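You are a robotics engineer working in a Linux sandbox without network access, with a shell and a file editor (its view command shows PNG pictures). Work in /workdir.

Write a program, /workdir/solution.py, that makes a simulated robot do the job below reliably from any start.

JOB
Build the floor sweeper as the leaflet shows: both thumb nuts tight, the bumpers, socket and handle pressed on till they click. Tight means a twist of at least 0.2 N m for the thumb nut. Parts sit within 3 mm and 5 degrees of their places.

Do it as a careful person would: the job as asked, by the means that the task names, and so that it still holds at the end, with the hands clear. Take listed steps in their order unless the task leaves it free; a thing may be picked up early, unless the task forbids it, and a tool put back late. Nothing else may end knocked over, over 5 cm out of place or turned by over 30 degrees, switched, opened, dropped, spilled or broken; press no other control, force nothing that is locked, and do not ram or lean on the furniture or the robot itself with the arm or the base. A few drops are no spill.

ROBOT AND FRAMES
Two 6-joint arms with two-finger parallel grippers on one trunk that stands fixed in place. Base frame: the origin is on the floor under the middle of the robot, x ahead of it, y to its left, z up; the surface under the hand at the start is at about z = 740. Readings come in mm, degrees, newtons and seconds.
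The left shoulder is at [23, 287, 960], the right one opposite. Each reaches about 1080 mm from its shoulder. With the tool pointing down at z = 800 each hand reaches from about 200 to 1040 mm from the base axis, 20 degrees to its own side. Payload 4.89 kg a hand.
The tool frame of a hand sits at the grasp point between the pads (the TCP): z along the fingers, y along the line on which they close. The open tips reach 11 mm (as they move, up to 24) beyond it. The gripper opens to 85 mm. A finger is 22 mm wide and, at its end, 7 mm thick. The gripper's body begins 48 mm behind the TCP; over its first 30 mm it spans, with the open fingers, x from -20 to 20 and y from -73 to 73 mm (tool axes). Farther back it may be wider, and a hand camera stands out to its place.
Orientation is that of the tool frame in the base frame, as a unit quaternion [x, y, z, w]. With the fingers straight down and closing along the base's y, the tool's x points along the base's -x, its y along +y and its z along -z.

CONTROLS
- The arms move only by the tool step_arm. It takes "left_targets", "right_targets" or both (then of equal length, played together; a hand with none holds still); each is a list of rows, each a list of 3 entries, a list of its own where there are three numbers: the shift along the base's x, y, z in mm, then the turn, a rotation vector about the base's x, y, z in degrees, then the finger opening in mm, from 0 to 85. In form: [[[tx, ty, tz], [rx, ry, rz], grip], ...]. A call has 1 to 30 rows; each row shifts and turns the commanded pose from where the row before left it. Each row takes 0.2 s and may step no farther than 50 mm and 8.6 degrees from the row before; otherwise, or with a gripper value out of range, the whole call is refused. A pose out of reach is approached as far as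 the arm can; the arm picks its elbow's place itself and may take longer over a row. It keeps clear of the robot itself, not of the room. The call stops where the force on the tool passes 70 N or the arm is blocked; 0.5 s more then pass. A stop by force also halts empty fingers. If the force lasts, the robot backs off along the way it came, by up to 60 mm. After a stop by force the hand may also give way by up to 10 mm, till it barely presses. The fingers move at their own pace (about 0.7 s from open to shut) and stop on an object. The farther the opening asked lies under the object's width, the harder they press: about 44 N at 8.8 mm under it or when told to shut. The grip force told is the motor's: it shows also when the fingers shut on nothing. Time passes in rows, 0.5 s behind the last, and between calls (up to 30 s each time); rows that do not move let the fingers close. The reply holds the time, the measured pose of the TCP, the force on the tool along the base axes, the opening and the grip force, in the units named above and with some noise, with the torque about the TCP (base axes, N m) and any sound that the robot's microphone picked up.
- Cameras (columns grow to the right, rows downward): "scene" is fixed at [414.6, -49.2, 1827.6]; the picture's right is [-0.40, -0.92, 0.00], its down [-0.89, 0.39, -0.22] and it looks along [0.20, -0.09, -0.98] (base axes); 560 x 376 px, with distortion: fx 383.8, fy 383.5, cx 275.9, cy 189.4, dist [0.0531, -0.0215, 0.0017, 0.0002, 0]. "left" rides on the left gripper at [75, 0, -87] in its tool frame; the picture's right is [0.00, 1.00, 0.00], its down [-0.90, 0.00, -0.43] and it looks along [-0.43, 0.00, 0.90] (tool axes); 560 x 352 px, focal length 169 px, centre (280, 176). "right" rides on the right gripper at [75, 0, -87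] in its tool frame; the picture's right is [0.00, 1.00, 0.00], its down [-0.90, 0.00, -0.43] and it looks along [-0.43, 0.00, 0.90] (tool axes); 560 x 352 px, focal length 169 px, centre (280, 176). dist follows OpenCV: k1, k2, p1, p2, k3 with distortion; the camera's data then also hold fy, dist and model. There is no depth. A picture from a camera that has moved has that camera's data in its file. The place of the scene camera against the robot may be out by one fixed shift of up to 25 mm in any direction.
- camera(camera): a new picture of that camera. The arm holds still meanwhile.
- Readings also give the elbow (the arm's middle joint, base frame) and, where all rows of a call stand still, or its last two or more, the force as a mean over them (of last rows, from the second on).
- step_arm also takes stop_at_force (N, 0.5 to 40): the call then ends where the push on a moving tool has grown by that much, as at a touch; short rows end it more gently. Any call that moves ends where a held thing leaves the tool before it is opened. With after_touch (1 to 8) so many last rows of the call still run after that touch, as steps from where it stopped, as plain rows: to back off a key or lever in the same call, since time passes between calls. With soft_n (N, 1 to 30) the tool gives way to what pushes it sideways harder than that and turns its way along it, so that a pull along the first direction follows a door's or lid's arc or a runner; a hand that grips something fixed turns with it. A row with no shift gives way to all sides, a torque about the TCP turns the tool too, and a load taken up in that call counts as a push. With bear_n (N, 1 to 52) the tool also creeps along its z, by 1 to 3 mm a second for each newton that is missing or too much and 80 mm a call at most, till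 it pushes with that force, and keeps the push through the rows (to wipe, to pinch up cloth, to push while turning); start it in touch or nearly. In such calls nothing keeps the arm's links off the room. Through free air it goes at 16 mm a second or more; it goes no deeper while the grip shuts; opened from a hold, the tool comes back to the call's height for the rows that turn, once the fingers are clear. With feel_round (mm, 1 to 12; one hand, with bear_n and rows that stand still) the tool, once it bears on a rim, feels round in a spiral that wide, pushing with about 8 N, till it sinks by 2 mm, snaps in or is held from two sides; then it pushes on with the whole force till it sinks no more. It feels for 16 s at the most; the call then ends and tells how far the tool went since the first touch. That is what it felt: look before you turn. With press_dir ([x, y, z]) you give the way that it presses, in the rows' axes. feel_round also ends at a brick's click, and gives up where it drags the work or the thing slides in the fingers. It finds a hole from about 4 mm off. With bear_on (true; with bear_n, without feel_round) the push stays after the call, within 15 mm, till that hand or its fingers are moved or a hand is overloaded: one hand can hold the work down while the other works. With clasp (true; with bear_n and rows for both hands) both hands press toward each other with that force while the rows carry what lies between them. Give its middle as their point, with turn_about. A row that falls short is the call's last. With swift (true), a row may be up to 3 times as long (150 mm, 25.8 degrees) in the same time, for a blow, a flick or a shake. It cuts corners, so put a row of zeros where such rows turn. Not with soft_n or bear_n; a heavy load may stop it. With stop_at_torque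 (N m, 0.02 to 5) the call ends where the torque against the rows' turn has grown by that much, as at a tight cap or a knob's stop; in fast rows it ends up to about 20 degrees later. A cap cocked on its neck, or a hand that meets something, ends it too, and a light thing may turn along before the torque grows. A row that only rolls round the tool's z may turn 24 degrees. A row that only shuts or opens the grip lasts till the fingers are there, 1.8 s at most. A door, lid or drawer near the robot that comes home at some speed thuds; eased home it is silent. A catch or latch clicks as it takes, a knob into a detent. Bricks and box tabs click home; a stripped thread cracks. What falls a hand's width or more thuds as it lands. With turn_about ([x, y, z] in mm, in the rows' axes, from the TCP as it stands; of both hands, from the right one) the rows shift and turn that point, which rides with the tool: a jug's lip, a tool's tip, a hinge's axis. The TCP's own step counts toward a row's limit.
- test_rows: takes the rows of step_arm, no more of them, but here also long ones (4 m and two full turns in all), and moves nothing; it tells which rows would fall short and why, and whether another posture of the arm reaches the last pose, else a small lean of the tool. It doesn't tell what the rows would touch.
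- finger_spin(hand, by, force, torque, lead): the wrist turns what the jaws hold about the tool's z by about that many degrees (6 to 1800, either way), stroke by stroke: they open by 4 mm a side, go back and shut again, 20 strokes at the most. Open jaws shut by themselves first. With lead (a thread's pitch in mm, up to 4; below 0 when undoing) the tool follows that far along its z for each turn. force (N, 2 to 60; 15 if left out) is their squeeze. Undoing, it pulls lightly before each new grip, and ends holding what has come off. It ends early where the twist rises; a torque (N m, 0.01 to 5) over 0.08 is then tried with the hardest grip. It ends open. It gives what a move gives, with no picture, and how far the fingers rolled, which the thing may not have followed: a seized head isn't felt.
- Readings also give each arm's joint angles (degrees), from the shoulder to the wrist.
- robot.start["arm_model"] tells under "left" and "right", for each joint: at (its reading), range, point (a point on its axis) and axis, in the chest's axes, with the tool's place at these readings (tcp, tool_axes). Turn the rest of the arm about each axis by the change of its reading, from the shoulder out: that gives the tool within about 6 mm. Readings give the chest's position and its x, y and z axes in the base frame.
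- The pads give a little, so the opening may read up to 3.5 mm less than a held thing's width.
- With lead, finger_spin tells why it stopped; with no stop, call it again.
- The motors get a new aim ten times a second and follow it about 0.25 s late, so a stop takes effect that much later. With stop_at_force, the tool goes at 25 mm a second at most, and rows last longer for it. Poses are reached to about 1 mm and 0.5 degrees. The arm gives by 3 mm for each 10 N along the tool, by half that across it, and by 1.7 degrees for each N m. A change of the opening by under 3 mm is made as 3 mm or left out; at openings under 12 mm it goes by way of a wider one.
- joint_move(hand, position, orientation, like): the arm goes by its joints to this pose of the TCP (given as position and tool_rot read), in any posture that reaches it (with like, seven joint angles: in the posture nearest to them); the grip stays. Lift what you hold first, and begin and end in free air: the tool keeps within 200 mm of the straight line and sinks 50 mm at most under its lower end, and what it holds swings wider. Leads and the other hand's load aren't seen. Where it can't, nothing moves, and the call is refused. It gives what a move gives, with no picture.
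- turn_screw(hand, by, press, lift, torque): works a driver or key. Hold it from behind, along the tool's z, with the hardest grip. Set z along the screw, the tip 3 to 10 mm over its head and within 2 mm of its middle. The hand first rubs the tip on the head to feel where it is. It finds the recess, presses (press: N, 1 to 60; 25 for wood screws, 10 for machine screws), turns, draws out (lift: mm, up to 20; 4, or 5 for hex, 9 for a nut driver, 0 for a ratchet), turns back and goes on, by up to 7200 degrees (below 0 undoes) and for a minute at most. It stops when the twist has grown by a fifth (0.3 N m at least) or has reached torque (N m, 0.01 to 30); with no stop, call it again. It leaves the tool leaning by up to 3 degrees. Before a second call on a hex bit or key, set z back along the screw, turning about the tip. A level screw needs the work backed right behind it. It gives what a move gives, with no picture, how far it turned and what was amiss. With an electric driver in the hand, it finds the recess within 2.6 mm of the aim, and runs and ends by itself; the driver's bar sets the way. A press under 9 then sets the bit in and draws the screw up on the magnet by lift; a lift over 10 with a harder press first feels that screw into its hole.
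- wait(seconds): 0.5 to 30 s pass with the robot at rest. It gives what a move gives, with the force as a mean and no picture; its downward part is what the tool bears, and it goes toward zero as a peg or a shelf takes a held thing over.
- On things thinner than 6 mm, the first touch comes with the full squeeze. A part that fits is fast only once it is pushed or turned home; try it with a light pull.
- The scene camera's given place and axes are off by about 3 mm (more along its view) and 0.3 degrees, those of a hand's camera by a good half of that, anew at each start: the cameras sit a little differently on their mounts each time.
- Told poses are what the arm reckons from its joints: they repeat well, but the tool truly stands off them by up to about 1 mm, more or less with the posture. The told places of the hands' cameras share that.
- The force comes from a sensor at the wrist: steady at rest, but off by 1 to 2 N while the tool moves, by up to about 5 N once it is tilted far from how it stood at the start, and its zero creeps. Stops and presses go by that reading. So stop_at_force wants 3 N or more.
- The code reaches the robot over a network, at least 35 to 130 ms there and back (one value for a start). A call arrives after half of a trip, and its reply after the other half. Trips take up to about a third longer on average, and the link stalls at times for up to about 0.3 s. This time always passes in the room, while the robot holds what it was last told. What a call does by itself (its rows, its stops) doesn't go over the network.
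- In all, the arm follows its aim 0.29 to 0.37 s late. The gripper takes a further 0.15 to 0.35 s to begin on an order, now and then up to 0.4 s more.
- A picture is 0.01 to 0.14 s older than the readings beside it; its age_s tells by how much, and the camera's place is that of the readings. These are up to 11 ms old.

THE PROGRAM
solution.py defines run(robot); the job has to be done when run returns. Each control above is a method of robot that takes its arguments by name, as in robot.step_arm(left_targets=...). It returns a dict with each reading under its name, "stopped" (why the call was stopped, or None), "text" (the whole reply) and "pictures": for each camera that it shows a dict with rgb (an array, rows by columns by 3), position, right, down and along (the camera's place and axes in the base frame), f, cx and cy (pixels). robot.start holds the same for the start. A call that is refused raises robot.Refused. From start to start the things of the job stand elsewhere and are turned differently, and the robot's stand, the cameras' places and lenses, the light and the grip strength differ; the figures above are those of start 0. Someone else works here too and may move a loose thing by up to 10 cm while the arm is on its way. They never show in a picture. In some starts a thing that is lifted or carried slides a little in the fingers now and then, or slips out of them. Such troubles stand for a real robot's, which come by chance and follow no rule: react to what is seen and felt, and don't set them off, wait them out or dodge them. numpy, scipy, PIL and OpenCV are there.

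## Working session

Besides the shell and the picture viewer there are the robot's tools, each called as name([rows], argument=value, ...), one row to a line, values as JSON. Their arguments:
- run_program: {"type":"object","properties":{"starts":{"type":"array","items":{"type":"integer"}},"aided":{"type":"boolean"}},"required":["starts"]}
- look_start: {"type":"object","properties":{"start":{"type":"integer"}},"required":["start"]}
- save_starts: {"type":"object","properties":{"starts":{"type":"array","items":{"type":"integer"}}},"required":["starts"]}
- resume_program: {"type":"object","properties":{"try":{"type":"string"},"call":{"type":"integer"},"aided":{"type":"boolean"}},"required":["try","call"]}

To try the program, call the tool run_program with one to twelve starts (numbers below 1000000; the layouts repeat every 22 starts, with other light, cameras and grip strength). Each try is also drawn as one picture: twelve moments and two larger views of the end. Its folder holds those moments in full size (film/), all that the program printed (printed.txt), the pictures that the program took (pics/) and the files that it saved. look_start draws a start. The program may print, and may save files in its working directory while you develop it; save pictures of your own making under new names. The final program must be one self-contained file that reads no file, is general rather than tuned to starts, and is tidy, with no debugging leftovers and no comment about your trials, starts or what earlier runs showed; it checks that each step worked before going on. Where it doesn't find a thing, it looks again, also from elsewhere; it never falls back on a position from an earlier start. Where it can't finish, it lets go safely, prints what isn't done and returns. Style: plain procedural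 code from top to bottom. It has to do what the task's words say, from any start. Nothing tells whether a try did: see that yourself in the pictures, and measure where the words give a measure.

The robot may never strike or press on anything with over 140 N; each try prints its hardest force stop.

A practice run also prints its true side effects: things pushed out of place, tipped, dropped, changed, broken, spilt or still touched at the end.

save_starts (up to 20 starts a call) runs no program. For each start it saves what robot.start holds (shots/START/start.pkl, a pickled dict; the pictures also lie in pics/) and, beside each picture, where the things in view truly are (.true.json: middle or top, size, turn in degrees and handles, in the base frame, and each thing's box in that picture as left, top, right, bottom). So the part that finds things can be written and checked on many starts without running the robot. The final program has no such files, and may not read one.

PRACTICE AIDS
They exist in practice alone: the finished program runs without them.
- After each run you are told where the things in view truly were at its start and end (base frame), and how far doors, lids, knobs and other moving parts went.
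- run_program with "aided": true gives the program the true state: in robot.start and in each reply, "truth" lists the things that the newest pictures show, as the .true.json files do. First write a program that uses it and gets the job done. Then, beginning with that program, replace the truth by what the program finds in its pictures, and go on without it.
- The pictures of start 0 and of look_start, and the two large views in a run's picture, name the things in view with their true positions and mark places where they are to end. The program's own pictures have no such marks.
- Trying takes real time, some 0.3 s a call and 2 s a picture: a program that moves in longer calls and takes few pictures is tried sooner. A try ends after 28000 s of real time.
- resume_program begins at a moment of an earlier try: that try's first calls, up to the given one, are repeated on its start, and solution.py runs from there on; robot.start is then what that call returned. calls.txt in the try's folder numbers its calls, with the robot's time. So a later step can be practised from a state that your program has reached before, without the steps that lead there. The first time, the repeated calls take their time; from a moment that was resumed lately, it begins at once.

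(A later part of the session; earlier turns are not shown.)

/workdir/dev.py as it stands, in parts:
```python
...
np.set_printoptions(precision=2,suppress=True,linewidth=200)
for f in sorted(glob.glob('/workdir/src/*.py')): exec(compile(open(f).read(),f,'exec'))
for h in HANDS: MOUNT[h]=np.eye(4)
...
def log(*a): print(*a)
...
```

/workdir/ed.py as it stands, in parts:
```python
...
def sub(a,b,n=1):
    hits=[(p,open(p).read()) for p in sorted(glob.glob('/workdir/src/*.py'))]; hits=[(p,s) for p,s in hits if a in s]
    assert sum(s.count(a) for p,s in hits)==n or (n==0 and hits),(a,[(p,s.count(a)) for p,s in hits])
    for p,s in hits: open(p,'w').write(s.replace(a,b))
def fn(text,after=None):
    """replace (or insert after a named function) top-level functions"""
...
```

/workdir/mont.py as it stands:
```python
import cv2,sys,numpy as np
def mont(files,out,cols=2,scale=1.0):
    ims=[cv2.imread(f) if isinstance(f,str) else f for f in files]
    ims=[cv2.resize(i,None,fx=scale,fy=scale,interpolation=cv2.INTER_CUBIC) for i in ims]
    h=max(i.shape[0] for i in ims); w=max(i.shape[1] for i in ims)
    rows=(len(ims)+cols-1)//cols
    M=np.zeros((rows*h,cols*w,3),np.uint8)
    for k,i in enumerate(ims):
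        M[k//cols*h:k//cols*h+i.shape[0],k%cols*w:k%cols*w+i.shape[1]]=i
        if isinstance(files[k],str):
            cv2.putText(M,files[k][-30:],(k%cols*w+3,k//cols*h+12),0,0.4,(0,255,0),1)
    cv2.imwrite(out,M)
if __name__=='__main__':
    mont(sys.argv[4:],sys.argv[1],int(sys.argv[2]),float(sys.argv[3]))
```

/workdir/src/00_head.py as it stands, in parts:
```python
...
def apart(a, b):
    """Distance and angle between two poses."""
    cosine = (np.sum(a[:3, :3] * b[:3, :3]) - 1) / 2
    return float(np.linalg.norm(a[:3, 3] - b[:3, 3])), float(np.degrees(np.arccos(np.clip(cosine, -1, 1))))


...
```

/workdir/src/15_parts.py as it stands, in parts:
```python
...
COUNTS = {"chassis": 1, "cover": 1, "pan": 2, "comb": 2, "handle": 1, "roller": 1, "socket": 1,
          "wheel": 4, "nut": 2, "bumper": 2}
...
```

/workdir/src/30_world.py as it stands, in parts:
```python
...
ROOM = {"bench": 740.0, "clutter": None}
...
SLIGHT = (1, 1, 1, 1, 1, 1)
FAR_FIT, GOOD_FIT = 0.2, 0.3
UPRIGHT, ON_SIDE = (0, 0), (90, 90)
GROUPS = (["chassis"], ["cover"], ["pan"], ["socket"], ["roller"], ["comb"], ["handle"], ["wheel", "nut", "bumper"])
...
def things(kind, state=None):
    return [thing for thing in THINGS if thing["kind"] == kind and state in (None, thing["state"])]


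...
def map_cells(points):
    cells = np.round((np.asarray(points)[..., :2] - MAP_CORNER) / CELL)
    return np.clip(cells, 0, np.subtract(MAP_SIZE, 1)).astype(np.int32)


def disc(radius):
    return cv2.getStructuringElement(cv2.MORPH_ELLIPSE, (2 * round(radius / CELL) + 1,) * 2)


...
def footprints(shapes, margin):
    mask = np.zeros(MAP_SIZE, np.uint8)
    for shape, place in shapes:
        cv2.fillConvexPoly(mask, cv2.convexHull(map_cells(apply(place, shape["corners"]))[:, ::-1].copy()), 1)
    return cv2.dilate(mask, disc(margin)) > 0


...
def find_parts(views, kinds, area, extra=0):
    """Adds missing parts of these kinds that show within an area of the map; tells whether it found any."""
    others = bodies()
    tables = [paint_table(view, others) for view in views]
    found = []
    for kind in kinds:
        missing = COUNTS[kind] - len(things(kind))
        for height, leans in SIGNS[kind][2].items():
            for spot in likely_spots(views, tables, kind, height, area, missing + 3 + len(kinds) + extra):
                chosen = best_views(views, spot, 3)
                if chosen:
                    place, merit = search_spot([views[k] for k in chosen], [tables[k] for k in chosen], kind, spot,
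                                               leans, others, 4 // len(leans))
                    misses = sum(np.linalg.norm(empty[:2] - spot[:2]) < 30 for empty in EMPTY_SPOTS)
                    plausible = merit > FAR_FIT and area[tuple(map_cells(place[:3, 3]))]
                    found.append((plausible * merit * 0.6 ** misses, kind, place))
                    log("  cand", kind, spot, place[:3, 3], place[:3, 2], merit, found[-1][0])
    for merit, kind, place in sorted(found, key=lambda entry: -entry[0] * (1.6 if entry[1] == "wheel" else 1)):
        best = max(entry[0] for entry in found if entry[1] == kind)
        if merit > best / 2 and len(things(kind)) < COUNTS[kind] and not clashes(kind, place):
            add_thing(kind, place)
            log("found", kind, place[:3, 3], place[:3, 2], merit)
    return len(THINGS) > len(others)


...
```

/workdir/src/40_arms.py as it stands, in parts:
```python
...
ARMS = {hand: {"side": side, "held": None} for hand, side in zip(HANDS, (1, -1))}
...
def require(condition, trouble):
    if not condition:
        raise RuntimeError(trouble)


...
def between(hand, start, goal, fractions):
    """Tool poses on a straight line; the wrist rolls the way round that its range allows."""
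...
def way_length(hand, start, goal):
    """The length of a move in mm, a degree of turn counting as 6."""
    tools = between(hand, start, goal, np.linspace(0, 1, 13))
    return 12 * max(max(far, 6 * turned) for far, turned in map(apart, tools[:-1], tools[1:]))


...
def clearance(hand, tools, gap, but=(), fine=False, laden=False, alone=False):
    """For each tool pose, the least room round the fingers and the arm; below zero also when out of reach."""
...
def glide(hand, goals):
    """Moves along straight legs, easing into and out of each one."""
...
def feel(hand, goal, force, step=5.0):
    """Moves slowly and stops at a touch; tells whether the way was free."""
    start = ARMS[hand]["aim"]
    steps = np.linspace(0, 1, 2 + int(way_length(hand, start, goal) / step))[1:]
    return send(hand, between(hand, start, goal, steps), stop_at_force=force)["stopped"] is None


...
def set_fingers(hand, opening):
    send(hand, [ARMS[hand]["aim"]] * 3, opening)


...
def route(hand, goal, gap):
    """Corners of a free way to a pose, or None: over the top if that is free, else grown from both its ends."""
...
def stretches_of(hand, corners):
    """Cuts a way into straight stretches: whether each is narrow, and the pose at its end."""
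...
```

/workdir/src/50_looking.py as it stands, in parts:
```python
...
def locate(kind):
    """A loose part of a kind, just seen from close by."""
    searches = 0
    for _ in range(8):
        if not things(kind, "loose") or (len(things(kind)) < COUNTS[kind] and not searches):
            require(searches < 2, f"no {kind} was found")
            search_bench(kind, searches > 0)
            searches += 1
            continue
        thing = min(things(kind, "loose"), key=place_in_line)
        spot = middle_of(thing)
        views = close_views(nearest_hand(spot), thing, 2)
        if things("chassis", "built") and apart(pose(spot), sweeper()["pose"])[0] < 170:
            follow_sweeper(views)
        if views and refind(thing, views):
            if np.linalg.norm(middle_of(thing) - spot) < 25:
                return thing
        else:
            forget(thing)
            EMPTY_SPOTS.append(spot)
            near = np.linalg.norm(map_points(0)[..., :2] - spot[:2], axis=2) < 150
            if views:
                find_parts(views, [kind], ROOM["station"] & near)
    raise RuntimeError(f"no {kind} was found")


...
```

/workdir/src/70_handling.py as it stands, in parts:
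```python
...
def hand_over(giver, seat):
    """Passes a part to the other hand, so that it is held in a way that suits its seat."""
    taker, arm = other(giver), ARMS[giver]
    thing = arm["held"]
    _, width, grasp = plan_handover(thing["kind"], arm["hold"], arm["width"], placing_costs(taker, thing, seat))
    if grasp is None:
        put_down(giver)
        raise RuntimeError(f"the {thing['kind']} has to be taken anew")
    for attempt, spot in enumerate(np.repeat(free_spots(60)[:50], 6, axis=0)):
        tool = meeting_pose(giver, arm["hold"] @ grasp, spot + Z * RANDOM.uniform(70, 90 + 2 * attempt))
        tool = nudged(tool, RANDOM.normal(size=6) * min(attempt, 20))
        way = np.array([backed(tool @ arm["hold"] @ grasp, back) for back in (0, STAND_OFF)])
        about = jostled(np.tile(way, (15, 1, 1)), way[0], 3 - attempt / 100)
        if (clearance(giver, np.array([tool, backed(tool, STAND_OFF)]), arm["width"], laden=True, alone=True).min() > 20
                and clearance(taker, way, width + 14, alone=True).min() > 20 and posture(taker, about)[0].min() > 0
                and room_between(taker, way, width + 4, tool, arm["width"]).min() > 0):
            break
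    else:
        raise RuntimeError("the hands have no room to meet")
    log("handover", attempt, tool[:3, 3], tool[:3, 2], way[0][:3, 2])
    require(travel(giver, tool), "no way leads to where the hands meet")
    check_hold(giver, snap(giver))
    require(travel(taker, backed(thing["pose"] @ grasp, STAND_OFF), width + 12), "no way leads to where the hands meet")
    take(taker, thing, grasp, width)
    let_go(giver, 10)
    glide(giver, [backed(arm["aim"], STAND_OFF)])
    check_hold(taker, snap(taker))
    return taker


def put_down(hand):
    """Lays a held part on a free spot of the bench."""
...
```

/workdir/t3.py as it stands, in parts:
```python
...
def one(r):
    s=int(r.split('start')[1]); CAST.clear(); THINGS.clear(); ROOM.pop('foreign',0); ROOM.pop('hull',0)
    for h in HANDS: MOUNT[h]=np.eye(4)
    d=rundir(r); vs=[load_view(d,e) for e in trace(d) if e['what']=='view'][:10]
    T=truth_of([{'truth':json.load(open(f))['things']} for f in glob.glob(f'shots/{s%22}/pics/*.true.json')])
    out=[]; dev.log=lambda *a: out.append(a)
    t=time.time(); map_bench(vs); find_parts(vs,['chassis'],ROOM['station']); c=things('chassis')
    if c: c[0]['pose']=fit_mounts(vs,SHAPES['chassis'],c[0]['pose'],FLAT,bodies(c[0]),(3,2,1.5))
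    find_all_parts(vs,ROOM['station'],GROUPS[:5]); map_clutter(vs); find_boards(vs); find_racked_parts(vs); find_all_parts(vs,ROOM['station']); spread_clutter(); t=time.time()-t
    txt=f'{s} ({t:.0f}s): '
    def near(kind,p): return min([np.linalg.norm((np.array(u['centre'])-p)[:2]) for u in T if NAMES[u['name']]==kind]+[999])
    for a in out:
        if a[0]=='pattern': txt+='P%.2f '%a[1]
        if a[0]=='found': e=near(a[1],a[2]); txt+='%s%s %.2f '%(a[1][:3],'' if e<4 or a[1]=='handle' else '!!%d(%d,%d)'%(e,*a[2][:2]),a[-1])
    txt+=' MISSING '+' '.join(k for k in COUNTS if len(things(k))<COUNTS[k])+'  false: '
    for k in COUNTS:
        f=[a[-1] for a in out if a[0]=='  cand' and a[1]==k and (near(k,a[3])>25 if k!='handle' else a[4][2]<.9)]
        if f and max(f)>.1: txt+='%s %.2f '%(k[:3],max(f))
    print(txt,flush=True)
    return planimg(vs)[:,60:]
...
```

```bash
cd /workdir && cat > /tmp/p.py <<'EOF'
import sys; sys.path.insert(0,'/workdir')
from ed import *
fn('''def stretches_of(hand, corners, gap):
    """Cuts a way into wide and narrow stretches: for each, whether it is narrow, and its corners."""
    arm, legs = ARMS[hand], []
    for start, goal in zip([arm["aim"]] + corners, corners):
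        tools = between(hand, start, goal, np.linspace(0, 1, 2 + int(way_length(hand, start, goal) / 10))[1:])
        room = np.min([clearance(hand, tools, g, laden=True) for g in {round(gap), round(arm["gap"])}], axis=0)
        narrow = ndimage.binary_dilation(room < 8, iterations=2)
        legs += [(narrow[k], tools[k]) for k in np.flatnonzero(narrow[1:] != narrow[:-1])] + [(narrow[-1], goal)]
    return [(narrow, [end for _, end in group]) for narrow, group in itertools.groupby(legs, key=lambda leg: leg[0])]


def travel(hand, goal, grip=None):
    """Goes to a pose by a free way, feeling along where that is narrow; tells whether it got there."""
    arm = ARMS[hand]
    gap = arm["gap"] if grip is None else grip
    corners = route(hand, goal, gap)
    if corners is None and arm["gap"] > gap + 5:
        set_fingers(hand, gap)
        corners = route(hand, goal, gap)
    if corners is None:
        return False
    for narrow, ends in stretches_of(hand, corners, gap):
        if grip is not None and (ends[-1] is goal or not narrow):
            arm["grip"] = float(grip)
        if narrow:
            log("narrow", hand, len(ends), apart(arm["aim"], ends[-1]))
            require(all(feel(hand, end, 10) for end in ends), "the hand met something on its way")
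        else:
            glide(hand, ends)
    if 1.3 < apart(arm["tool"], goal)[0] < 12:
        glide(hand, [goal])
    return apart(arm["tool"], goal)[0] < 3
''')
sub('''                    plausible = merit > FAR_FIT and area[tuple(map_cells(place[:3, 3]))]
''','''                    cell = tuple(map_cells(place[:3, 3]))
                    plausible = area[cell] and merit > (FAR_FIT if ROOM["station"][cell] else CLEAR_FIT)
''')
sub('FAR_FIT, GOOD_FIT = 0.2, 0.3','FAR_FIT, GOOD_FIT, CLEAR_FIT = 0.2, 0.3, 0.45')
fn('''def work_place(margin):
    """The map cells of the work place and of a margin round it, into which a dropped part may roll."""
    leaflet = things("leaflet")[0]
    widened = cv2.dilate(ROOM["station"].astype(np.uint8), disc(margin)) > 0
    return widened & ~footprints([(leaflet["shape"], leaflet["pose"])], 0)


def find_all_parts(views, groups=GROUPS, extra=0):
    """Adds the missing parts that show on the work place; with extra, more blobs are tried, and farther out."""
    for group in groups:
        for _ in range(3):
            missing = [kind for kind in group if len(things(kind)) < COUNTS[kind]]
            if not missing or not find_parts(views, missing, work_place(4 * extra), extra):
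                break
''',after='find_parts')
sub('find_parts(views, [kind], ROOM["station"] & near)','find_parts(views, [kind], work_place(16) & near)')
sub('''    else:
        raise RuntimeError("the hands have no room to meet")''','''    else:
        put_down(giver)
        raise RuntimeError("the hands have no room to meet")''')
EOF
python3 /tmp/p.py; python3 build.py final; python3 lint.py; grep -n "def work_place\|def find_all_parts" src/*.py; for d in runs/02[3456]*; do echo -n "$d:$(ls $d/pics 2>/dev/null | wc -l) "; done; cat dev.py; cat t24.py
```

```text
2193 lines
unused set()
blank runs []
comments ['# What gives a part away: its paints, the size of its blob and, for each height of that, how its axis may lean.', '# A pinch: a point of the part, the line on which the fingers close, the way they point, how far that may', '# swing about the line, the width between the pads, and how far the tips may reach past the point.', '# A fit: how far above its seat a part first meets anything, from what height it may fall home,', '# and how far the tool may lean.']
src/30_world.py:189:def work_place(margin):
src/30_world.py:196:def find_all_parts(views, groups=GROUPS, extra=0):
runs/023_start120:0 runs/023_start121:0 runs/023_start122:0 runs/023_start123:0 runs/023_start124:0 runs/023_start125:0 runs/023_start126:0 runs/023_start127:0 runs/023_start128:0 runs/023_start129:0 runs/023_start130:0 runs/023_start131:0 runs/024_start220:0 runs/024_start221:0 runs/024_start222:0 runs/024_start223:0 runs/024_start224:0 runs/024_start225:0 runs/024_start226:0 runs/024_start227:0 runs/024_start228:0 runs/024_start229:0 runs/024_start230:0 runs/024_start231:0 runs/025_start222:0 runs/025_start224:0 runs/025_start228:0 runs/025_start232:0 runs/025_start233:0 runs/025_start234:0 runs/025_start235:0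 runs/025_start236:0 runs/025_start237:0 runs/025_start238:0 runs/025_start239:0 runs/025_start240:0 runs/026_start228:4 import os
os.environ["OPENBLAS_NUM_THREADS"]="1"
import glob,pickle,cv2,numpy as np,sys,time,json
from mont import mont
np.set_printoptions(precision=2,suppress=True,linewidth=200)
for f in sorted(glob.glob('/workdir/src/*.py')): exec(compile(open(f).read(),f,'exec'))
for h in HANDS: MOUNT[h]=np.eye(4)
def L(f): return pickle.load(open(f,'rb'))
def V0(f,hand):
    d=L(f); v=make_view(d,hand,pose(*d['tool']),d['gap']); v['rgb']=d['rgb']; return v
PAL=np.array([[60,110,160],[0,0,0],[255,255,255],[0,0,0],[0,255,255],[255,0,0],[0,0,255],[0,200,0],[0,0,0],[0,0,0]],'f')
def classimg(v): return np.clip(v['paint']@PAL,0,255).astype('u1')
def bgrof(v): return np.ascontiguousarray(np.clip(v['image'][:,:,::-1]*125,0,255).astype('u1'))
def overlay(v,shape,place,others=(),size=460,margin=12,reach=2,wide=1):
    px=project(v,apply(place,shape['corners']))
    lo=np.clip(px.min(0)-margin,0,[540,330]);hi=np.clip(px.max(0)+margin,lo+10,[560,352]); lo=lo.astype(int);hi=hi.astype(int)
    s=min(size*wide/(hi-lo)[0],size/(hi-lo)[1])
    im=cv2.resize(bgrof(v)[lo[1]:hi[1],lo[0]:hi[0]],None,fx=s,fy=s,interpolation=cv2.INTER_CUBIC)
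    pts,n,found,w=find_edges(v,shape,place,others,reach)
    p=project(v,apply(place,pts))
    for a,b,t in zip(p,found,w):
        ok=t>.25 and np.linalg.norm(a-b)<.8
        cv2.circle(im,tuple((((a-lo+.5)*s-.5)*8).astype(int)),8,(0,255,0) if ok else (0,0,255),-1,cv2.LINE_AA,3)
    return im
def log(*a): print(*a)
def planimg(views,h=10):
    im=np.dstack([mosaic(views,[v['image'][...,k] for v in views],h) for k in(2,1,0)]); im=np.clip(im*125,0,255).astype('u1')
    if 'height' in ROOM:
        H=ROOM['height']
        im[...,2]=np.where(H>0,np.clip(110+H/2.3,0,255),im[...,2]); im[...,1]=np.where(H>0,im[...,1]//2,im[...,1])
    if 'station' in ROOM: im[...,0]=np.where(~ROOM['station'],220,im[...,0])
    S=1.3; im=cv2.resize(im,None,fx=S,fy=S)
    for t in THINGS:
        for c,_ in t['shape']['solids']:
            p=((apply(t['pose'],c)[:,:2]-MAP_CORNER)/CELL+.5)*S-.5
            cv2.polylines(im,[cv2.convexHull((p[:,::-1]*8).astype(np.int32))],True,{'nut':(255,0,255),'bumper':(255,255,0)}.get(t['kind'],(0,255,0)),1,cv2.LINE_8,3)
    return np.ascontiguousarray(im[::-1,::-1][20:-50,130:-100])
def mark(*a): pass
def _state(*a): pass
import build
def trace(d):
    es=build.trace(d); vs=[e for e in es if e['what']=='view']
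    fs=sorted([f for f in glob.glob(d+'/pics/*.png') if 'scene' not in f and not os.path.basename(f).startswith('000')],key=lambda f:int(os.path.basename(f).split('_')[0]))
    for e,f in zip(vs,fs[-len(vs):]): e['file']=f
    return es
def rundir(r): return glob.glob('/workdir/runs/'+r+'*')[0] if not os.path.isdir('/workdir/runs/'+r) else '/workdir/runs/'+r
def load_view(d,e):
    f=e["file"]
    p=dict(e['picture'],rgb=np.ascontiguousarray(cv2.imread(f)[:,:,::-1])); CAST.update(e['cast'])
    v=make_view(p,e['hand'],e['tool'],e['gap']); v['rgb']=p['rgb']; v['n']=e['n']; return v
def set_world(e):
    THINGS[:]=[dict(t,shape=SHAPES[t['kind']]) for t in e['things']]; MOUNT.update(e['mount'])
NAMES={'sweeper chassis':'chassis','brush roller':'roller','drive wheel':'wheel','brush comb':'comb','dust pan':'pan','sweeper cover':'cover','thumb nut':'nut','corner bumper':'bumper','handle socket':'socket','telescopic handle':'handle'}
def truth_of(es):
    out=[]
    for e in es:
        for t in e.get('truth') or []:
            if not any(t['name']==u['name'] and np.linalg.norm(np.subtract(t['centre'],u['centre']))<8 for u in out): out.append(t)
    return out
def restore(r,n=None):
    st=[e for e in build.trace(rundir(r)) if e['what']=='state' and n in (None,e['n'])][-1]
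    THINGS[:]=[dict(t,shape=SHAPES[t['kind']]) for t in st['things']]; MOUNT.update(st['mount']); CAST.update(st['cast'])
    for k,v in st['room'].items(): ROOM[k]=np.unpackbits(v[0])[:v[1][0]*v[1][1]].reshape(v[1])>0 if isinstance(v,tuple) else v
    spread_clutter()
    for h in HANDS: ARMS[h].update(st['arms'][h])
"""t24.py runs: redo the survey offline, compare with the truth"""
from dev import *
import dev,multiprocessing as mp,resource
dev.log=lambda *a: None
def one(d):
    es=trace(d); ev=[e for e in es if e['what']=='view' and e['n']<=28 and e['tool'][2,3]>1050]; T=truth_of([e for e in es if e['what']=='view' and e['n']<=26]); del es
    for h in HANDS: MOUNT[h]=np.eye(4)
    vs=[load_view(d,e) for e in ev]; k=sum(not e['things'] for e in ev)
    dev.survey_views=lambda: vs[:k]; dev.flanking_views=lambda: vs[k:]
    t0=time.process_time(); take_stock(); out=[]; used=set()
    for t in T:
        k=NAMES.get(t['name'])
        if k:
            c=sorted((np.linalg.norm(middle_of(h)-t['centre']),id(h)) for h in things(k))
            if not c or c[0][0]>12: out.append('miss %s %s'%(k,np.round(t['centre'])))
            else: used.add(c[0][1])
    out+=['false %s %s'%(h['kind'],middle_of(h).round()) for h in THINGS if h['state']!='fixed' and id(h) not in used and h['kind']!='handle']
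    return '%s %d %s %.0fs %dMB'%(d[5:],len(THINGS),out,time.process_time()-t0,resource.getrusage(0).ru_maxrss/1024)
if __name__=='__main__':
    with mp.Pool(2,maxtasksperchild=1) as P:
        for o in P.imap(one,[d for p in sys.argv[1:] for d in sorted(glob.glob('runs/'+p))]): print(' '.join(o.split()),flush=True)
```

```bash
cd /workdir && python3 build.py dev && cat lg && cat t25.py && df -h /workdir | tail -1
```

```text
2290 lines
#!/bin/bash
# lg run [from] [to] [all]
f=$(ls -d runs/$1 runs/$1* 2>/dev/null| head -1)/log.txt
awk -v a=${2:-0} -v b=${3:-99999} '{n=substr($1,2)+0; if (n>=a && n<=b) print}' $f | ( if [ -n "$4" ]; then grep -v -e ' cand ' -e 'route ' -e 'pick option'; else grep -v -e '    \. ' -e ' cand ' -e '] route ' -e 'pick option' -e '] found'; fi ) | awk '{k=$3 $4; if (k=="NOROUTE" && p==k) next; p=k; print}' | tr -s ' ' | cut -c1-${W:-190}
"""t25.py kind runs: true offsets of the parts from the chassis, over time"""
from dev import *
K=sys.argv[1]
for d in [d for p in sys.argv[2:] for d in sorted(glob.glob('runs/'+p))]:
    if not os.path.exists(d+'/trace.pkl'): continue
    es=[e for e in build.trace(d) if e['what']=='view' and e.get('truth')]
    seq={}
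    for e in es:
        ch=[t for t in e['truth'] if t['name']=='sweeper chassis']
        if not ch: continue
        ch=ch[0]
        C=inverse(pose([*ch['centre'][:2],740],turn(Z*ch['yaw'])))
        for t in e['truth']:
            if NAMES.get(t['name'])==K:
                p=apply(C,t['centre'])
                for i,s in enumerate(SEATS[K]):
                    if np.hypot(*(p[:2]-s[:2,3]))<6 and p[2]<{'pan':26,'cover':46}[K]:
                        o=(p[:2]-s[:2,3]); v='%.1f,%.1f(%.1f)/%d'%(*o,np.hypot(*o),(t['yaw']-ch['yaw']+90)%180-90)
                        if v not in [a for a,_ in seq.get(i,[])[-1:]]: seq.setdefault(i,[]).append((v,e['n']))
    if seq: print(d[5:],int(ch['yaw']),' | '.join(' '.join('%s@%d'%a for a in seq[i][-3:]) for i in sorted(seq)))
/dev/vda        252G  2.4G   79G   3% /
```

run_program(starts=[222,232,255,256,257,258,259,260,261,262,263,264], aided=true)

```text
start 222: the program ran to its end; ended at 1742 s after 676 calls; force stops 0; side effects: none; picture: runs/027_start222/film.png
truly, at the start (base frame, mm): sweeper chassis middle [645.0, -90.0, 768.0], turned -90.0 degrees; brush roller middle [512.0, -186.0, 758.0], turned -104.0 degrees; drive wheel middle [587.0, -293.0, 766.0], turned 128.0 degrees; drive wheel middle [767.0, -406.0, 766.0], turned 105.0 degrees; drive wheel middle [856.0, -389.0, 754.0], turned -148.0 degrees; drive wheel middle [673.0, -453.0, 754.0], turned -99.0 degrees; brush comb middle [645.0, -345.0, 761.0], turned -90.0 degrees; dust pan middle [747.0, 217.0, 756.0], turned -89.0 degrees; brush comb middle [692.0, -345.0, 761.0], turned -90.0 degrees; dust pan middle [820.0, 214.0, 756.0], turned -94.0 degrees; sweeper cover middle [559.0, 242.0, 757.0], turned 79.0 degrees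; thumb nut middle [680.0, 87.0, 747.0], turned -133.0 degrees; corner bumper middle [834.0, -137.0, 747.0], turned 101.0 degrees; thumb nut middle [750.0, 93.0, 747.0], turned 74.0 degrees; corner bumper middle [767.0, -225.0, 751.0], turned -160.0 degrees; handle socket middle [913.0, 186.0, 752.0], turned -168.0 degrees
truly, at the end (base frame, mm): sweeper chassis middle [643.0, -91.0, 768.0], turned -91.0 degrees; sweeper cover middle [644.0, -91.0, 783.0], turned 89.0 degrees; thumb nut middle [643.0, -5.0, 790.0], turned -140.0 degrees; corner bumper middle [580.0, 26.0, 757.0], turned 179.0 degrees; thumb nut middle [642.0, -176.0, 790.0], turned 26.0 degrees; corner bumper middle [577.0, -206.0, 757.0], turned 51.0 degrees; handle socket middle [644.0, -91.0, 806.0], turned 67.0 degrees; telescopic handle middle [644.0, -91.0, 912.0], turned -70.0 degrees; lane divider middle [635.0, -566.0, 773.0], turned -90.0 degrees; lane divider middle [635.0, -612.0, 773.0], turned -90.0 degrees; lane divider middle [635.0, -658.0, 773.0], turned -90.0 degrees; dishcloth middle [644.0, 611.0, 759.0], its own corners [[601.0, 643.0, 741.0], [592.0, 545.0, 741.0], [737.0, 529.0, 741.0], [729.0, 727.0, 743.0]], 29% lying open; lane divider middle [635.0, -704.0, 773.0], turned -90.0 degrees
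socket: the socket is no longer in the fingers
The sweeper is built.
calls 676 clock 1741.6 real 2130 cpu 103

start 232: the program ran to its end; ended at 1797 s after 705 calls; force stops 0; side effects: none; picture: runs/027_start232/film.png
truly, at the start (base frame, mm): sweeper chassis middle [529.0, -28.0, 768.0], turned -3.0 degrees; brush roller middle [414.0, -397.0, 758.0], turned -115.0 degrees; drive wheel middle [412.0, -265.0, 754.0], turned 0.0 degrees; drive wheel middle [734.0, -483.0, 754.0], turned -102.0 degrees; drive wheel middle [652.0, -396.0, 766.0], turned 125.0 degrees; drive wheel middle [692.0, -454.0, 754.0], turned 147.0 degrees; brush comb middle [548.0, -334.0, 761.0], turned -87.0 degrees; dust pan middle [741.0, 205.0, 756.0], turned -88.0 degrees; brush comb middle [595.0, -332.0, 761.0], turned -87.0 degrees; dust pan middle [892.0, 242.0, 756.0], turned -153.0 degrees; sweeper cover middle [495.0, 184.0, 757.0], turned 178.0 degrees; thumb nut middle [620.0, -184.0, 747.0], turned -131.0 degrees; corner bumper middle [713.0, -178.0, 747.0], turned 120.0 degrees; thumb nut middle [723.0, 32.0, 747.0], turned -60.0 degrees; corner bumper middle [778.0, -7.0, 755.0], turned 92.0 degrees; handle socket middle [947.0, -356.0, 752.0], turned -143.0 degrees
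truly, at the end (base frame, mm): sweeper chassis middle [527.0, -29.0, 768.0], turned -5.0 degrees; sweeper cover middle [529.0, -30.0, 783.0], turned 175.0 degrees; thumb nut middle [613.0, -36.0, 790.0], turned -124.0 degrees; corner bumper middle [638.0, -102.0, 757.0], turned 101.0 degrees; thumb nut middle [442.0, -22.0, 790.0], turned -130.0 degrees; corner bumper middle [406.0, -83.0, 757.0], turned 71.0 degrees; handle socket middle [529.0, -30.0, 806.0], turned -42.0 degrees; telescopic handle middle [529.0, -30.0, 912.0], turned -47.0 degrees; lane divider middle [635.0, -566.0, 773.0], turned -90.0 degrees; lane divider middle [635.0, -612.0, 773.0], turned -90.0 degrees; lane divider middle [635.0, -658.0, 773.0], turned -90.0 degrees; dishcloth middle [644.0, 611.0, 759.0], its own corners [[601.0, 643.0, 741.0], [592.0, 545.0, 741.0], [737.0, 529.0, 741.0], [730.0, 727.0, 743.0]], 29% lying open; lane divider middle [635.0, -704.0, 773.0], turned -90.0 degrees
comb: the comb is no longer in the fingers
comb: the comb is no longer in the fingers
pan: the pan is no longer in the fingers
The sweeper is built.
calls 705 clock 1796.9 real 2294 cpu 102

start 255: the program ran to its end; ended at 1644 s after 670 calls; force stops 0; side effects: none; picture: runs/027_start255/film.png
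truly, at the start (base frame, mm): sweeper chassis middle [552.0, 65.0, 768.0], turned 71.0 degrees; brush roller middle [487.0, -173.0, 764.0], turned 12.0 degrees; drive wheel middle [836.0, -206.0, 754.0], turned 13.0 degrees; drive wheel middle [694.0, -336.0, 754.0], turned 70.0 degrees; drive wheel middle [852.0, -316.0, 754.0], turned 23.0 degrees; drive wheel middle [753.0, -81.0, 754.0], turned -124.0 degrees; brush comb middle [595.0, -195.0, 761.0], turned -90.0 degrees; dust pan middle [694.0, 349.0, 756.0], turned 98.0 degrees; brush comb middle [642.0, -195.0, 761.0], turned -90.0 degrees; dust pan middle [779.0, 329.0, 756.0], turned -97.0 degrees; sweeper cover middle [518.0, 353.0, 757.0], turned -48.0 degrees; thumb nut middle [698.0, 244.0, 747.0], turned 63.0 degrees; corner bumper middle [788.0, 202.0, 747.0], turned 74.0 degrees; thumb nut middle [737.0, 19.0, 755.0], turned -90.0 degrees; corner bumper middle [790.0, -41.0, 747.0], turned 0.0 degrees; handle socket middle [699.0, -70.0, 752.0], turned 179.0 degrees
truly, at the end (base frame, mm): sweeper chassis middle [554.0, 65.0, 768.0], turned 70.0 degrees; sweeper cover middle [555.0, 65.0, 783.0], turned -110.0 degrees; thumb nut middle [583.0, 146.0, 790.0], turned 28.0 degrees; corner bumper middle [653.0, 152.0, 757.0], turned 147.0 degrees; thumb nut middle [525.0, -15.0, 790.0], turned -138.0 degrees; corner bumper middle [574.0, -66.0, 757.0], turned 50.0 degrees; handle socket middle [555.0, 65.0, 806.0], turned -56.0 degrees; telescopic handle middle [555.0, 65.0, 912.0], turned -58.0 degrees; lane divider middle [585.0, -554.0, 773.0], turned -90.0 degrees; lane divider middle [585.0, -508.0, 773.0], turned -90.0 degrees; lane divider middle [585.0, -462.0, 773.0], turned -90.0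 degrees; lane divider middle [585.0, -416.0, 773.0], turned -90.0 degrees; divider holder middle [635.0, -485.0, 752.0], turned -90.0 degrees; dishcloth middle [594.0, 761.0, 759.0], its own corners [[551.0, 793.0, 741.0], [542.0, 695.0, 741.0], [686.0, 679.0, 741.0], [679.0, 877.0, 743.0]], 29% lying open; display base middle [605.0, -740.0, 753.0], turned -90.0 degrees; display header middle [740.0, -485.0, 810.0], turned -90.0 degrees
The sweeper is built.
calls 670 clock 1644.3 real 2029 cpu 97

start 256: the program ran to its end; ended at 1757 s after 693 calls; force stops 0; side effects: none; picture: runs/027_start256/film.png
truly, at the start (base frame, mm): sweeper chassis middle [517.0, 93.0, 768.0], turned 94.0 degrees; brush roller middle [535.0, -195.0, 769.0], turned -90.0 degrees; drive wheel middle [434.0, -236.0, 754.0], turned -13.0 degrees; drive wheel middle [774.0, -304.0, 754.0], turned -100.0 degrees; drive wheel middle [841.0, -264.0, 754.0], turned -130.0 degrees; drive wheel middle [554.0, -294.0, 758.0], turned 74.0 degrees; brush comb middle [595.0, -195.0, 761.0], turned -90.0 degrees; dust pan middle [728.0, 332.0, 756.0], turned 90.0 degrees; brush comb middle [642.0, -195.0, 761.0], turned -90.0 degrees; dust pan middle [833.0, 408.0, 756.0], turned -39.0 degrees; sweeper cover middle [562.0, 334.0, 757.0], turned -9.0 degrees; thumb nut middle [669.0, 156.0, 747.0], turned 28.0 degrees; corner bumper middle [784.0, 141.0, 753.0], turned -42.0 degrees; thumb nut middle [669.0, 67.0, 747.0], turned -74.0 degrees; corner bumper middle [728.0, -59.0, 753.0], turned -165.0 degrees; handle socket middle [771.0, 223.0, 752.0], turned -158.0 degrees
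truly, at the end (base frame, mm): sweeper chassis middle [519.0, 92.0, 768.0], turned 94.0 degrees; sweeper cover middle [520.0, 93.0, 783.0], turned -86.0 degrees; thumb nut middle [513.0, 178.0, 790.0], turned 20.0 degrees; corner bumper middle [575.0, 212.0, 757.0], turned -128.0 degrees; thumb nut middle [524.0, 7.0, 790.0], turned -111.0 degrees; corner bumper middle [590.0, -19.0, 757.0], turned 108.0 degrees; handle socket middle [520.0, 93.0, 806.0], turned 56.0 degrees; telescopic handle middle [520.0, 93.0, 912.0], turned -45.0 degrees; lane divider middle [585.0, -554.0, 773.0], turned -90.0 degrees; lane divider middle [585.0, -508.0, 773.0], turned -90.0 degrees; lane divider middle [585.0, -462.0, 773.0], turned -90.0 degrees; lane divider middle [585.0, -416.0, 773.0], turned -90.0 degrees; divider holder middle [635.0, -485.0, 752.0], turned -90.0 degrees; dishcloth middle [594.0, 761.0, 759.0], its own corners [[551.0, 793.0, 741.0], [542.0, 695.0, 741.0], [686.0, 679.0, 741.0], [679.0, 877.0, 743.0]], 29% lying open; display base middle [605.0, -740.0, 753.0], turned -90.0 degrees; display header middle [740.0, -485.0, 810.0], turned -90.0 degrees
The sweeper is built.
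calls 693 clock 1756.6 real 2261 cpu 102

start 257: the program ran to its end; ended at 1787 s after 662 calls; force stops 0; side effects: none; picture: runs/027_start257/film.png
truly, at the start (base frame, mm): sweeper chassis middle [695.0, 10.0, 768.0], turned -90.0 degrees; brush roller middle [527.0, -251.0, 758.0], turned 172.0 degrees; drive wheel middle [838.0, -365.0, 754.0], turned -176.0 degrees; drive wheel middle [930.0, -322.0, 754.0], turned 116.0 degrees; drive wheel middle [844.0, -169.0, 769.0], turned -85.0 degrees; drive wheel middle [923.0, -261.0, 754.0], turned 32.0 degrees; brush comb middle [682.0, -238.0, 761.0], turned -85.0 degrees; dust pan middle [512.0, 87.0, 756.0], turned -75.0 degrees; brush comb middle [729.0, -234.0, 761.0], turned -85.0 degrees; dust pan middle [930.0, 305.0, 756.0], turned -34.0 degrees; sweeper cover middle [715.0, 308.0, 757.0], turned 6.0 degrees; thumb nut middle [855.0, 155.0, 751.0], turned 11.0 degrees; corner bumper middle [535.0, -14.0, 747.0], turned 177.0 degrees; thumb nut middle [871.0, 2.0, 755.0], turned 160.0 degrees; corner bumper middle [865.0, 94.0, 755.0], turned 1.0 degrees; handle socket middle [728.0, 179.0, 752.0], turned 49.0 degrees
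truly, at the end (base frame, mm): sweeper chassis middle [697.0, 11.0, 768.0], turned -89.0 degrees; sweeper cover middle [698.0, 11.0, 783.0], turned -89.0 degrees; thumb nut middle [696.0, 96.0, 790.0], turned -104.0 degrees; corner bumper middle [634.0, -106.0, 757.0], turned -119.0 degrees; thumb nut middle [698.0, -75.0, 790.0], turned -154.0 degrees; corner bumper middle [632.0, 126.0, 757.0], turned -137.0 degrees; handle socket middle [698.0, 11.0, 806.0], turned 151.0 degrees; telescopic handle middle [698.0, 11.0, 912.0], turned -69.0 degrees; lane divider middle [685.0, -558.0, 773.0], turned -90.0 degrees; lane divider middle [685.0, -604.0, 773.0], turned -90.0 degrees; lane divider middle [685.0, -512.0, 773.0], turned -90.0 degrees; lane divider middle [685.0, -466.0, 773.0], turned -90.0 degrees
pan: the pan is no longer in the fingers
The sweeper is built.
calls 662 clock 1787.0 real 2108 cpu 103

start 258: the program ran to its end; ended at 1789 s after 685 calls; force stops 0; side effects: none; picture: runs/027_start258/film.png
truly, at the start (base frame, mm): sweeper chassis middle [650.0, 67.0, 768.0], turned -90.0 degrees; brush roller middle [557.0, -260.0, 766.0], turned 70.0 degrees; drive wheel middle [742.0, -86.0, 754.0], turned 3.0 degrees; drive wheel middle [515.0, -81.0, 754.0], turned -143.0 degrees; drive wheel middle [834.0, -315.0, 754.0], turned 177.0 degrees; drive wheel middle [872.0, -284.0, 754.0], turned -81.0 degrees; brush comb middle [645.0, -195.0, 761.0], turned -90.0 degrees; dust pan middle [764.0, 359.0, 756.0], turned -91.0 degrees; brush comb middle [692.0, -195.0, 761.0], turned -90.0 degrees; dust pan middle [833.0, 353.0, 756.0], turned -94.0 degrees; sweeper cover middle [577.0, 388.0, 757.0], turned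 -118.0 degrees; thumb nut middle [529.0, -2.0, 747.0], turned 108.0 degrees; corner bumper middle [836.0, 56.0, 747.0], turned 1.0 degrees; thumb nut middle [740.0, -344.0, 747.0], turned -131.0 degrees; corner bumper middle [827.0, -27.0, 751.0], turned -68.0 degrees; handle socket middle [739.0, 12.0, 752.0], turned -177.0 degrees
truly, at the end (base frame, mm): sweeper chassis middle [651.0, 60.0, 768.0], turned -94.0 degrees; sweeper cover middle [653.0, 61.0, 783.0], turned -94.0 degrees; thumb nut middle [645.0, -25.0, 790.0], turned 66.0 degrees; corner bumper middle [596.0, 181.0, 757.0], turned -83.0 degrees; thumb nut middle [658.0, 145.0, 790.0], turned -147.0 degrees; corner bumper middle [578.0, -51.0, 757.0], turned -22.0 degrees; handle socket middle [653.0, 61.0, 806.0], turned -143.0 degrees; telescopic handle middle [653.0, 61.0, 912.0], turned -55.0 degrees; lane divider middle [635.0, -554.0, 773.0], turned -90.0 degrees; lane divider middle [635.0, -508.0, 773.0], turned -90.0 degrees; lane divider middle [635.0, -462.0, 773.0], turned -90.0 degrees; lane divider middle [635.0, -416.0, 773.0], turned -90.0 degrees
socket: the socket is not where it was
The sweeper is built.
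calls 685 clock 1788.7 real 2275 cpu 116

start 259: the program ran to its end; ended at 1649 s after 643 calls; force stops 0; side effects: none; picture: runs/027_start259/film.png
truly, at the start (base frame, mm): sweeper chassis middle [641.0, -55.0, 768.0], turned -90.0 degrees; brush roller middle [507.0, -331.0, 763.0], turned 35.0 degrees; drive wheel middle [881.0, -363.0, 754.0], turned 74.0 degrees; drive wheel middle [820.0, -463.0, 754.0], turned -147.0 degrees; drive wheel middle [536.0, -60.0, 754.0], turned 146.0 degrees; drive wheel middle [775.0, -295.0, 766.0], turned 30.0 degrees; brush comb middle [636.0, -310.0, 761.0], turned -85.0 degrees; dust pan middle [756.0, 237.0, 756.0], turned -97.0 degrees; brush comb middle [683.0, -306.0, 761.0], turned -85.0 degrees; dust pan middle [822.0, 232.0, 756.0], turned -88.0 degrees; sweeper cover middle [579.0, 291.0, 757.0], turned -123.0 degrees; thumb nut middle [774.0, 42.0, 755.0], turned -77.0 degrees; corner bumper middle [895.0, 259.0, 747.0], turned 44.0 degrees; thumb nut middle [468.0, -202.0, 747.0], turned -118.0 degrees; corner bumper middle [788.0, -116.0, 755.0], turned -94.0 degrees; handle socket middle [513.0, 83.0, 752.0], turned 78.0 degrees
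truly, at the end (base frame, mm): sweeper chassis middle [637.0, -59.0, 768.0], turned -93.0 degrees; sweeper cover middle [638.0, -59.0, 783.0], turned -93.0 degrees; thumb nut middle [641.0, 26.0, 790.0], turned -143.0 degrees; corner bumper middle [578.0, 59.0, 757.0], turned -48.0 degrees; thumb nut middle [633.0, -145.0, 790.0], turned -116.0 degrees; corner bumper middle [568.0, -172.0, 757.0], turned -17.0 degrees; handle socket middle [638.0, -59.0, 806.0], turned 143.0 degrees; telescopic handle middle [638.0, -59.0, 912.0], turned -51.0 degrees; lane divider middle [635.0, -562.0, 773.0], turned -90.0 degrees; lane divider middle [635.0, -516.0, 773.0], turned -90.0 degrees; lane divider middle [635.0, -608.0, 773.0], turned -90.0 degrees; lane divider middle [635.0, -654.0, 773.0], turned -90.0 degrees; dishcloth middle [644.0, 661.0, 759.0], its own corners [[601.0, 693.0, 741.0], [592.0, 595.0, 741.0], [737.0, 579.0, 741.0], [729.0, 777.0, 743.0]], 29% lying open; divider holder middle [685.0, -585.0, 752.0], turned -90.0 degrees
The sweeper is built.
calls 643 clock 1648.6 real 2098 cpu 95

start 260: the program ran to its end; ended at 1580 s after 640 calls; force stops 0; side effects: none; picture: runs/027_start260/film.png
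truly, at the start (base frame, mm): sweeper chassis middle [586.0, 54.0, 768.0], turned -175.0 degrees; brush roller middle [545.0, -161.0, 758.0], turned 82.0 degrees; drive wheel middle [609.0, -325.0, 754.0], turned 35.0 degrees; drive wheel middle [952.0, -312.0, 754.0], turned 27.0 degrees; drive wheel middle [653.0, -174.0, 766.0], turned -175.0 degrees; drive wheel middle [745.0, -340.0, 754.0], turned 53.0 degrees; brush comb middle [695.0, -201.0, 761.0], turned -90.0 degrees; dust pan middle [801.0, 311.0, 756.0], turned -73.0 degrees; brush comb middle [742.0, -201.0, 761.0], turned -90.0 degrees; dust pan middle [876.0, 366.0, 756.0], turned 91.0 degrees; sweeper cover middle [611.0, 299.0, 757.0], turned 28.0 degrees; thumb nut middle [951.0, 325.0, 747.0], turned -136.0 degrees; corner bumper middle [820.0, 165.0, 755.0], turned -180.0 degrees; thumb nut middle [830.0, 13.0, 755.0], turned -73.0 degrees; corner bumper middle [752.0, 43.0, 747.0], turned -142.0 degrees; handle socket middle [887.0, 197.0, 752.0], turned -179.0 degrees
truly, at the end (base frame, mm): sweeper chassis middle [584.0, 55.0, 768.0], turned -175.0 degrees; sweeper cover middle [585.0, 55.0, 783.0], turned 5.0 degrees; thumb nut middle [499.0, 48.0, 790.0], turned 167.0 degrees; corner bumper middle [463.0, 109.0, 757.0], turned -128.0 degrees; thumb nut middle [669.0, 63.0, 790.0], turned -35.0 degrees; corner bumper middle [694.0, 129.0, 757.0], turned -118.0 degrees; handle socket middle [585.0, 55.0, 806.0], turned 67.0 degrees; telescopic handle middle [585.0, 55.0, 912.0], turned -55.0 degrees; lane divider middle [685.0, -554.0, 773.0], turned -90.0 degrees; lane divider middle [685.0, -508.0, 773.0], turned -90.0 degrees; lane divider middle [685.0, -462.0, 773.0], turned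 -90.0 degrees
The sweeper is built.
calls 640 clock 1580.0 real 1927 cpu 94

start 261: the program ran to its end; ended at 1634 s after 633 calls; force stops 0; side effects: none; picture: runs/027_start261/film.png
truly, at the start (base frame, mm): sweeper chassis middle [645.0, 60.0, 768.0], turned -90.0 degrees; brush roller middle [450.0, -146.0, 763.0], turned 142.0 degrees; drive wheel middle [771.0, -296.0, 758.0], turned 154.0 degrees; drive wheel middle [517.0, -49.0, 754.0], turned -31.0 degrees; drive wheel middle [743.0, -157.0, 769.0], turned -97.0 degrees; drive wheel middle [671.0, -251.0, 766.0], turned -155.0 degrees; brush comb middle [571.0, -193.0, 761.0], turned -97.0 degrees; dust pan middle [772.0, 342.0, 756.0], turned -71.0 degrees; brush comb middle [618.0, -198.0, 761.0], turned -97.0 degrees; dust pan middle [878.0, 352.0, 756.0], turned 108.0 degrees; sweeper cover middle [596.0, 316.0, 757.0], turned 24.0 degrees; thumb nut middle [764.0, 219.0, 747.0], turned -77.0 degrees; corner bumper middle [823.0, 107.0, 755.0], turned -104.0 degrees; thumb nut middle [818.0, 28.0, 755.0], turned 46.0 degrees; corner bumper middle [509.0, 106.0, 747.0], turned -33.0 degrees; handle socket middle [747.0, 19.0, 752.0], turned 91.0 degrees
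truly, at the end (base frame, mm): sweeper chassis middle [645.0, 59.0, 768.0], turned -91.0 degrees; sweeper cover middle [646.0, 59.0, 783.0], turned 89.0 degrees; thumb nut middle [647.0, 145.0, 790.0], turned -98.0 degrees; corner bumper middle [578.0, -55.0, 757.0], turned 175.0 degrees; thumb nut middle [643.0, -26.0, 790.0], turned 93.0 degrees; corner bumper middle [584.0, 177.0, 757.0], turned -104.0 degrees; handle socket middle [646.0, 59.0, 806.0], turned 31.0 degrees; telescopic handle middle [646.0, 59.0, 912.0], turned -76.0 degrees; lane divider middle [635.0, -554.0, 773.0], turned -90.0 degrees; lane divider middle [635.0, -508.0, 773.0], turned -90.0 degrees; lane divider middle [635.0, -462.0, 773.0], turned -90.0 degrees; lane divider middle [635.0, -416.0, 773.0], turned -90.0 degrees
The sweeper is built.
calls 633 clock 1634.2 real 1969 cpu 96

start 262: the program ran to its end; ended at 1846 s after 731 calls; force stops 0; side effects: none; picture: runs/027_start262/film.png
truly, at the start (base frame, mm): sweeper chassis middle [483.0, 83.0, 768.0], turned 49.0 degrees; brush roller middle [509.0, -244.0, 758.0], turned -64.0 degrees; drive wheel middle [858.0, -322.0, 754.0], turned 158.0 degrees; drive wheel middle [738.0, -269.0, 766.0], turned -37.0 degrees; drive wheel middle [920.0, -256.0, 754.0], turned 62.0 degrees; drive wheel middle [645.0, -304.0, 754.0], turned -151.0 degrees; brush comb middle [645.0, -195.0, 761.0], turned -90.0 degrees; dust pan middle [692.0, 317.0, 756.0], turned -81.0 degrees; brush comb middle [692.0, -195.0, 761.0], turned -90.0 degrees; dust pan middle [896.0, 378.0, 756.0], turned -95.0 degrees; sweeper cover middle [524.0, 368.0, 757.0], turned 75.0 degrees; thumb nut middle [659.0, 111.0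, 747.0], turned 93.0 degrees; corner bumper middle [835.0, 187.0, 747.0], turned 94.0 degrees; thumb nut middle [751.0, 32.0, 752.0], turned -114.0 degrees; corner bumper middle [508.0, -111.0, 747.0], turned 26.0 degrees; handle socket middle [881.0, -187.0, 752.0], turned -160.0 degrees
truly, at the end (base frame, mm): sweeper chassis middle [484.0, 84.0, 768.0], turned 49.0 degrees; sweeper cover middle [486.0, 84.0, 783.0], turned 49.0 degrees; thumb nut middle [541.0, 148.0, 790.0], turned 59.0 degrees; corner bumper middle [609.0, 128.0, 757.0], turned 153.0 degrees; thumb nut middle [428.0, 20.0, 790.0], turned 168.0 degrees; corner bumper middle [455.0, -45.0, 757.0], turned 51.0 degrees; handle socket middle [486.0, 84.0, 806.0], turned 61.0 degrees; telescopic handle middle [486.0, 84.0, 912.0], turned -68.0 degrees; lane divider middle [635.0, -554.0, 773.0], turned -90.0 degrees; lane divider middle [635.0, -508.0, 773.0], turned -90.0 degrees; lane divider middle [635.0, -462.0, 773.0], turned -90.0 degrees; lane divider middle [635.0, -416.0, 773.0], turned -90.0 degrees
nut: the fingers did not shut on the nut as planned
nut: the fingers did not shut on the nut as planned
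nut: the fingers did not shut on the nut as planned
nut: the nut has to be taken anew
The sweeper is built.
calls 731 clock 1846.1 real 2358 cpu 103

start 263: the program ran to its end; ended at 3246 s after 1347 calls; force stops 1, the hardest at 81 N; side effects: none; picture: runs/027_start263/film.png
truly, at the start (base frame, mm): sweeper chassis middle [494.0, 17.0, 768.0], turned 10.0 degrees; brush roller middle [566.0, -235.0, 762.0], turned -53.0 degrees; drive wheel middle [915.0, -236.0, 754.0], turned 17.0 degrees; drive wheel middle [910.0, -276.0, 754.0], turned -170.0 degrees; drive wheel middle [758.0, -34.0, 754.0], turned 123.0 degrees; drive wheel middle [797.0, -346.0, 754.0], turned 54.0 degrees; brush comb middle [695.0, -195.0, 761.0], turned -90.0 degrees; dust pan middle [798.0, 398.0, 756.0], turned 78.0 degrees; brush comb middle [742.0, -195.0, 761.0], turned -90.0 degrees; dust pan middle [953.0, 366.0, 756.0], turned 38.0 degrees; sweeper cover middle [549.0, 313.0, 757.0], turned -5.0 degrees; thumb nut middle [664.0, 71.0, 747.0], turned 13.0 degrees; corner bumper middle [751.0, 273.0, 747.0], turned 15.0 degrees; thumb nut middle [756.0, 200.0, 747.0], turned 40.0 degrees; corner bumper middle [697.0, 120.0, 747.0], turned -109.0 degrees; handle socket middle [866.0, 241.0, 752.0], turned 107.0 degrees
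truly, at the end (base frame, mm): sweeper chassis middle [494.0, 17.0, 768.0], turned 10.0 degrees; brush roller middle [493.0, 17.0, 759.0], turned 10.0 degrees; drive wheel middle [418.0, -36.0, 759.0], turned -170.0 degrees; drive wheel middle [584.0, -8.0, 759.0], turned -170.0 degrees; drive wheel middle [569.0, 71.0, 759.0], turned -170.0 degrees; brush comb middle [859.0, -277.0, 761.0], turned -34.0 degrees; dust pan middle [798.0, 398.0, 756.0], turned 78.0 degrees; brush comb middle [885.0, -238.0, 761.0], turned -34.0 degrees; dust pan middle [947.0, 383.0, 756.0], turned 22.0 degrees; sweeper cover middle [549.0, 313.0, 757.0], turned -5.0 degrees; thumb nut middle [664.0, 71.0, 747.0], turned 13.0 degrees; corner bumper middle [751.0, 273.0, 747.0], turned 15.0 degrees; thumb nut middle [756.0, 199.0, 747.0], turned 40.0 degrees; corner bumper middle [697.0, 120.0, 747.0], turned -109.0 degrees; handle socket middle [772.0, 219.0, 752.0], turned -162.0 degrees; telescopic handle middle [1007.0, -173.0, 853.0], turned 11.0 degrees
wheel: the wheel had to be drawn into the open first
wheel: a move was stopped: stopped in row 7 (right hand): the force on the tool passed its limit at 81 N (the readings are from after the stop); the commanded pose is now the measured one
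wheel: the hand met something on its way
wheel: the hand met something on its way
wheel: no wheel was found
wheel: no wheel was found
wheel: no wheel was found
wheel: no wheel was found
wheel: no wheel was found
wheel: no wheel was found
wheel: no wheel was found
wheel: no wheel was found
wheel: no wheel was found
wheel: no wheel was found
Not built in: wheel, comb, comb, pan, pan, cover, nut, nut, bumper, bumper, socket, handle.
calls 1347 clock 3245.6 real 2544 cpu 392

start 264: the program ran to its end; ended at 1845 s after 723 calls; force stops 0; side effects: none; picture: runs/027_start264/film.png
truly, at the start (base frame, mm): sweeper chassis middle [628.0, -84.0, 768.0], turned -95.0 degrees; brush roller middle [441.0, -427.0, 759.0], turned -43.0 degrees; drive wheel middle [932.0, -430.0, 754.0], turned 139.0 degrees; drive wheel middle [668.0, -451.0, 754.0], turned 143.0 degrees; drive wheel middle [779.0, -448.0, 754.0], turned 130.0 degrees; drive wheel middle [867.0, -486.0, 754.0], turned 53.0 degrees; brush comb middle [645.0, -345.0, 761.0], turned -90.0 degrees; dust pan middle [664.0, 96.0, 756.0], turned -3.0 degrees; brush comb middle [692.0, -345.0, 761.0], turned -90.0 degrees; dust pan middle [868.0, 181.0, 756.0], turned -132.0 degrees; sweeper cover middle [505.0, 225.0, 757.0], turned 5.0 degrees; thumb nut middle [766.0, 117.0, 747.0], turned 156.0 degrees; corner bumper middle [775.0, -137.0, 755.0], turned 2.0 degrees; thumb nut middle [481.0, -75.0, 747.0], turned -174.0 degrees; corner bumper middle [426.0, -220.0, 747.0], turned 175.0 degrees; handle socket middle [769.0, -43.0, 760.0], turned 19.0 degrees
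truly, at the end (base frame, mm): sweeper chassis middle [627.0, -88.0, 768.0], turned -95.0 degrees; drive wheel middle [594.0, 0.0, 759.0], turned -95.0 degrees; sweeper cover middle [628.0, -89.0, 783.0], turned -95.0 degrees; thumb nut middle [620.0, -173.0, 790.0], turned 94.0 degrees; corner bumper middle [572.0, 33.0, 757.0], turned 72.0 degrees; thumb nut middle [633.0, -3.0, 790.0], turned 174.0 degrees; corner bumper middle [554.0, -198.0, 757.0], turned -111.0 degrees; handle socket middle [628.0, -89.0, 806.0], turned 75.0 degrees; telescopic handle middle [628.0, -89.0, 912.0], turned -51.0 degrees; lane divider middle [635.0, -566.0, 773.0], turned -90.0 degrees; lane divider middle [635.0, -612.0, 773.0], turned -90.0 degrees; lane divider middle [635.0, -658.0, 773.0], turned -90.0 degrees; dishcloth middle [644.0, 611.0, 759.0], its own corners [[601.0, 643.0, 741.0], [592.0, 545.0, 741.0], [737.0, 529.0, 741.0], [730.0, 727.0, 743.0]], 29% lying open; lane divider middle [635.0, -704.0, 773.0], turned -90.0 degrees
socket: the socket is no longer in the fingers
socket: the socket is not where it was
The sweeper is built.
calls 723 clock 1845.3 real 2241 cpu 127
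```

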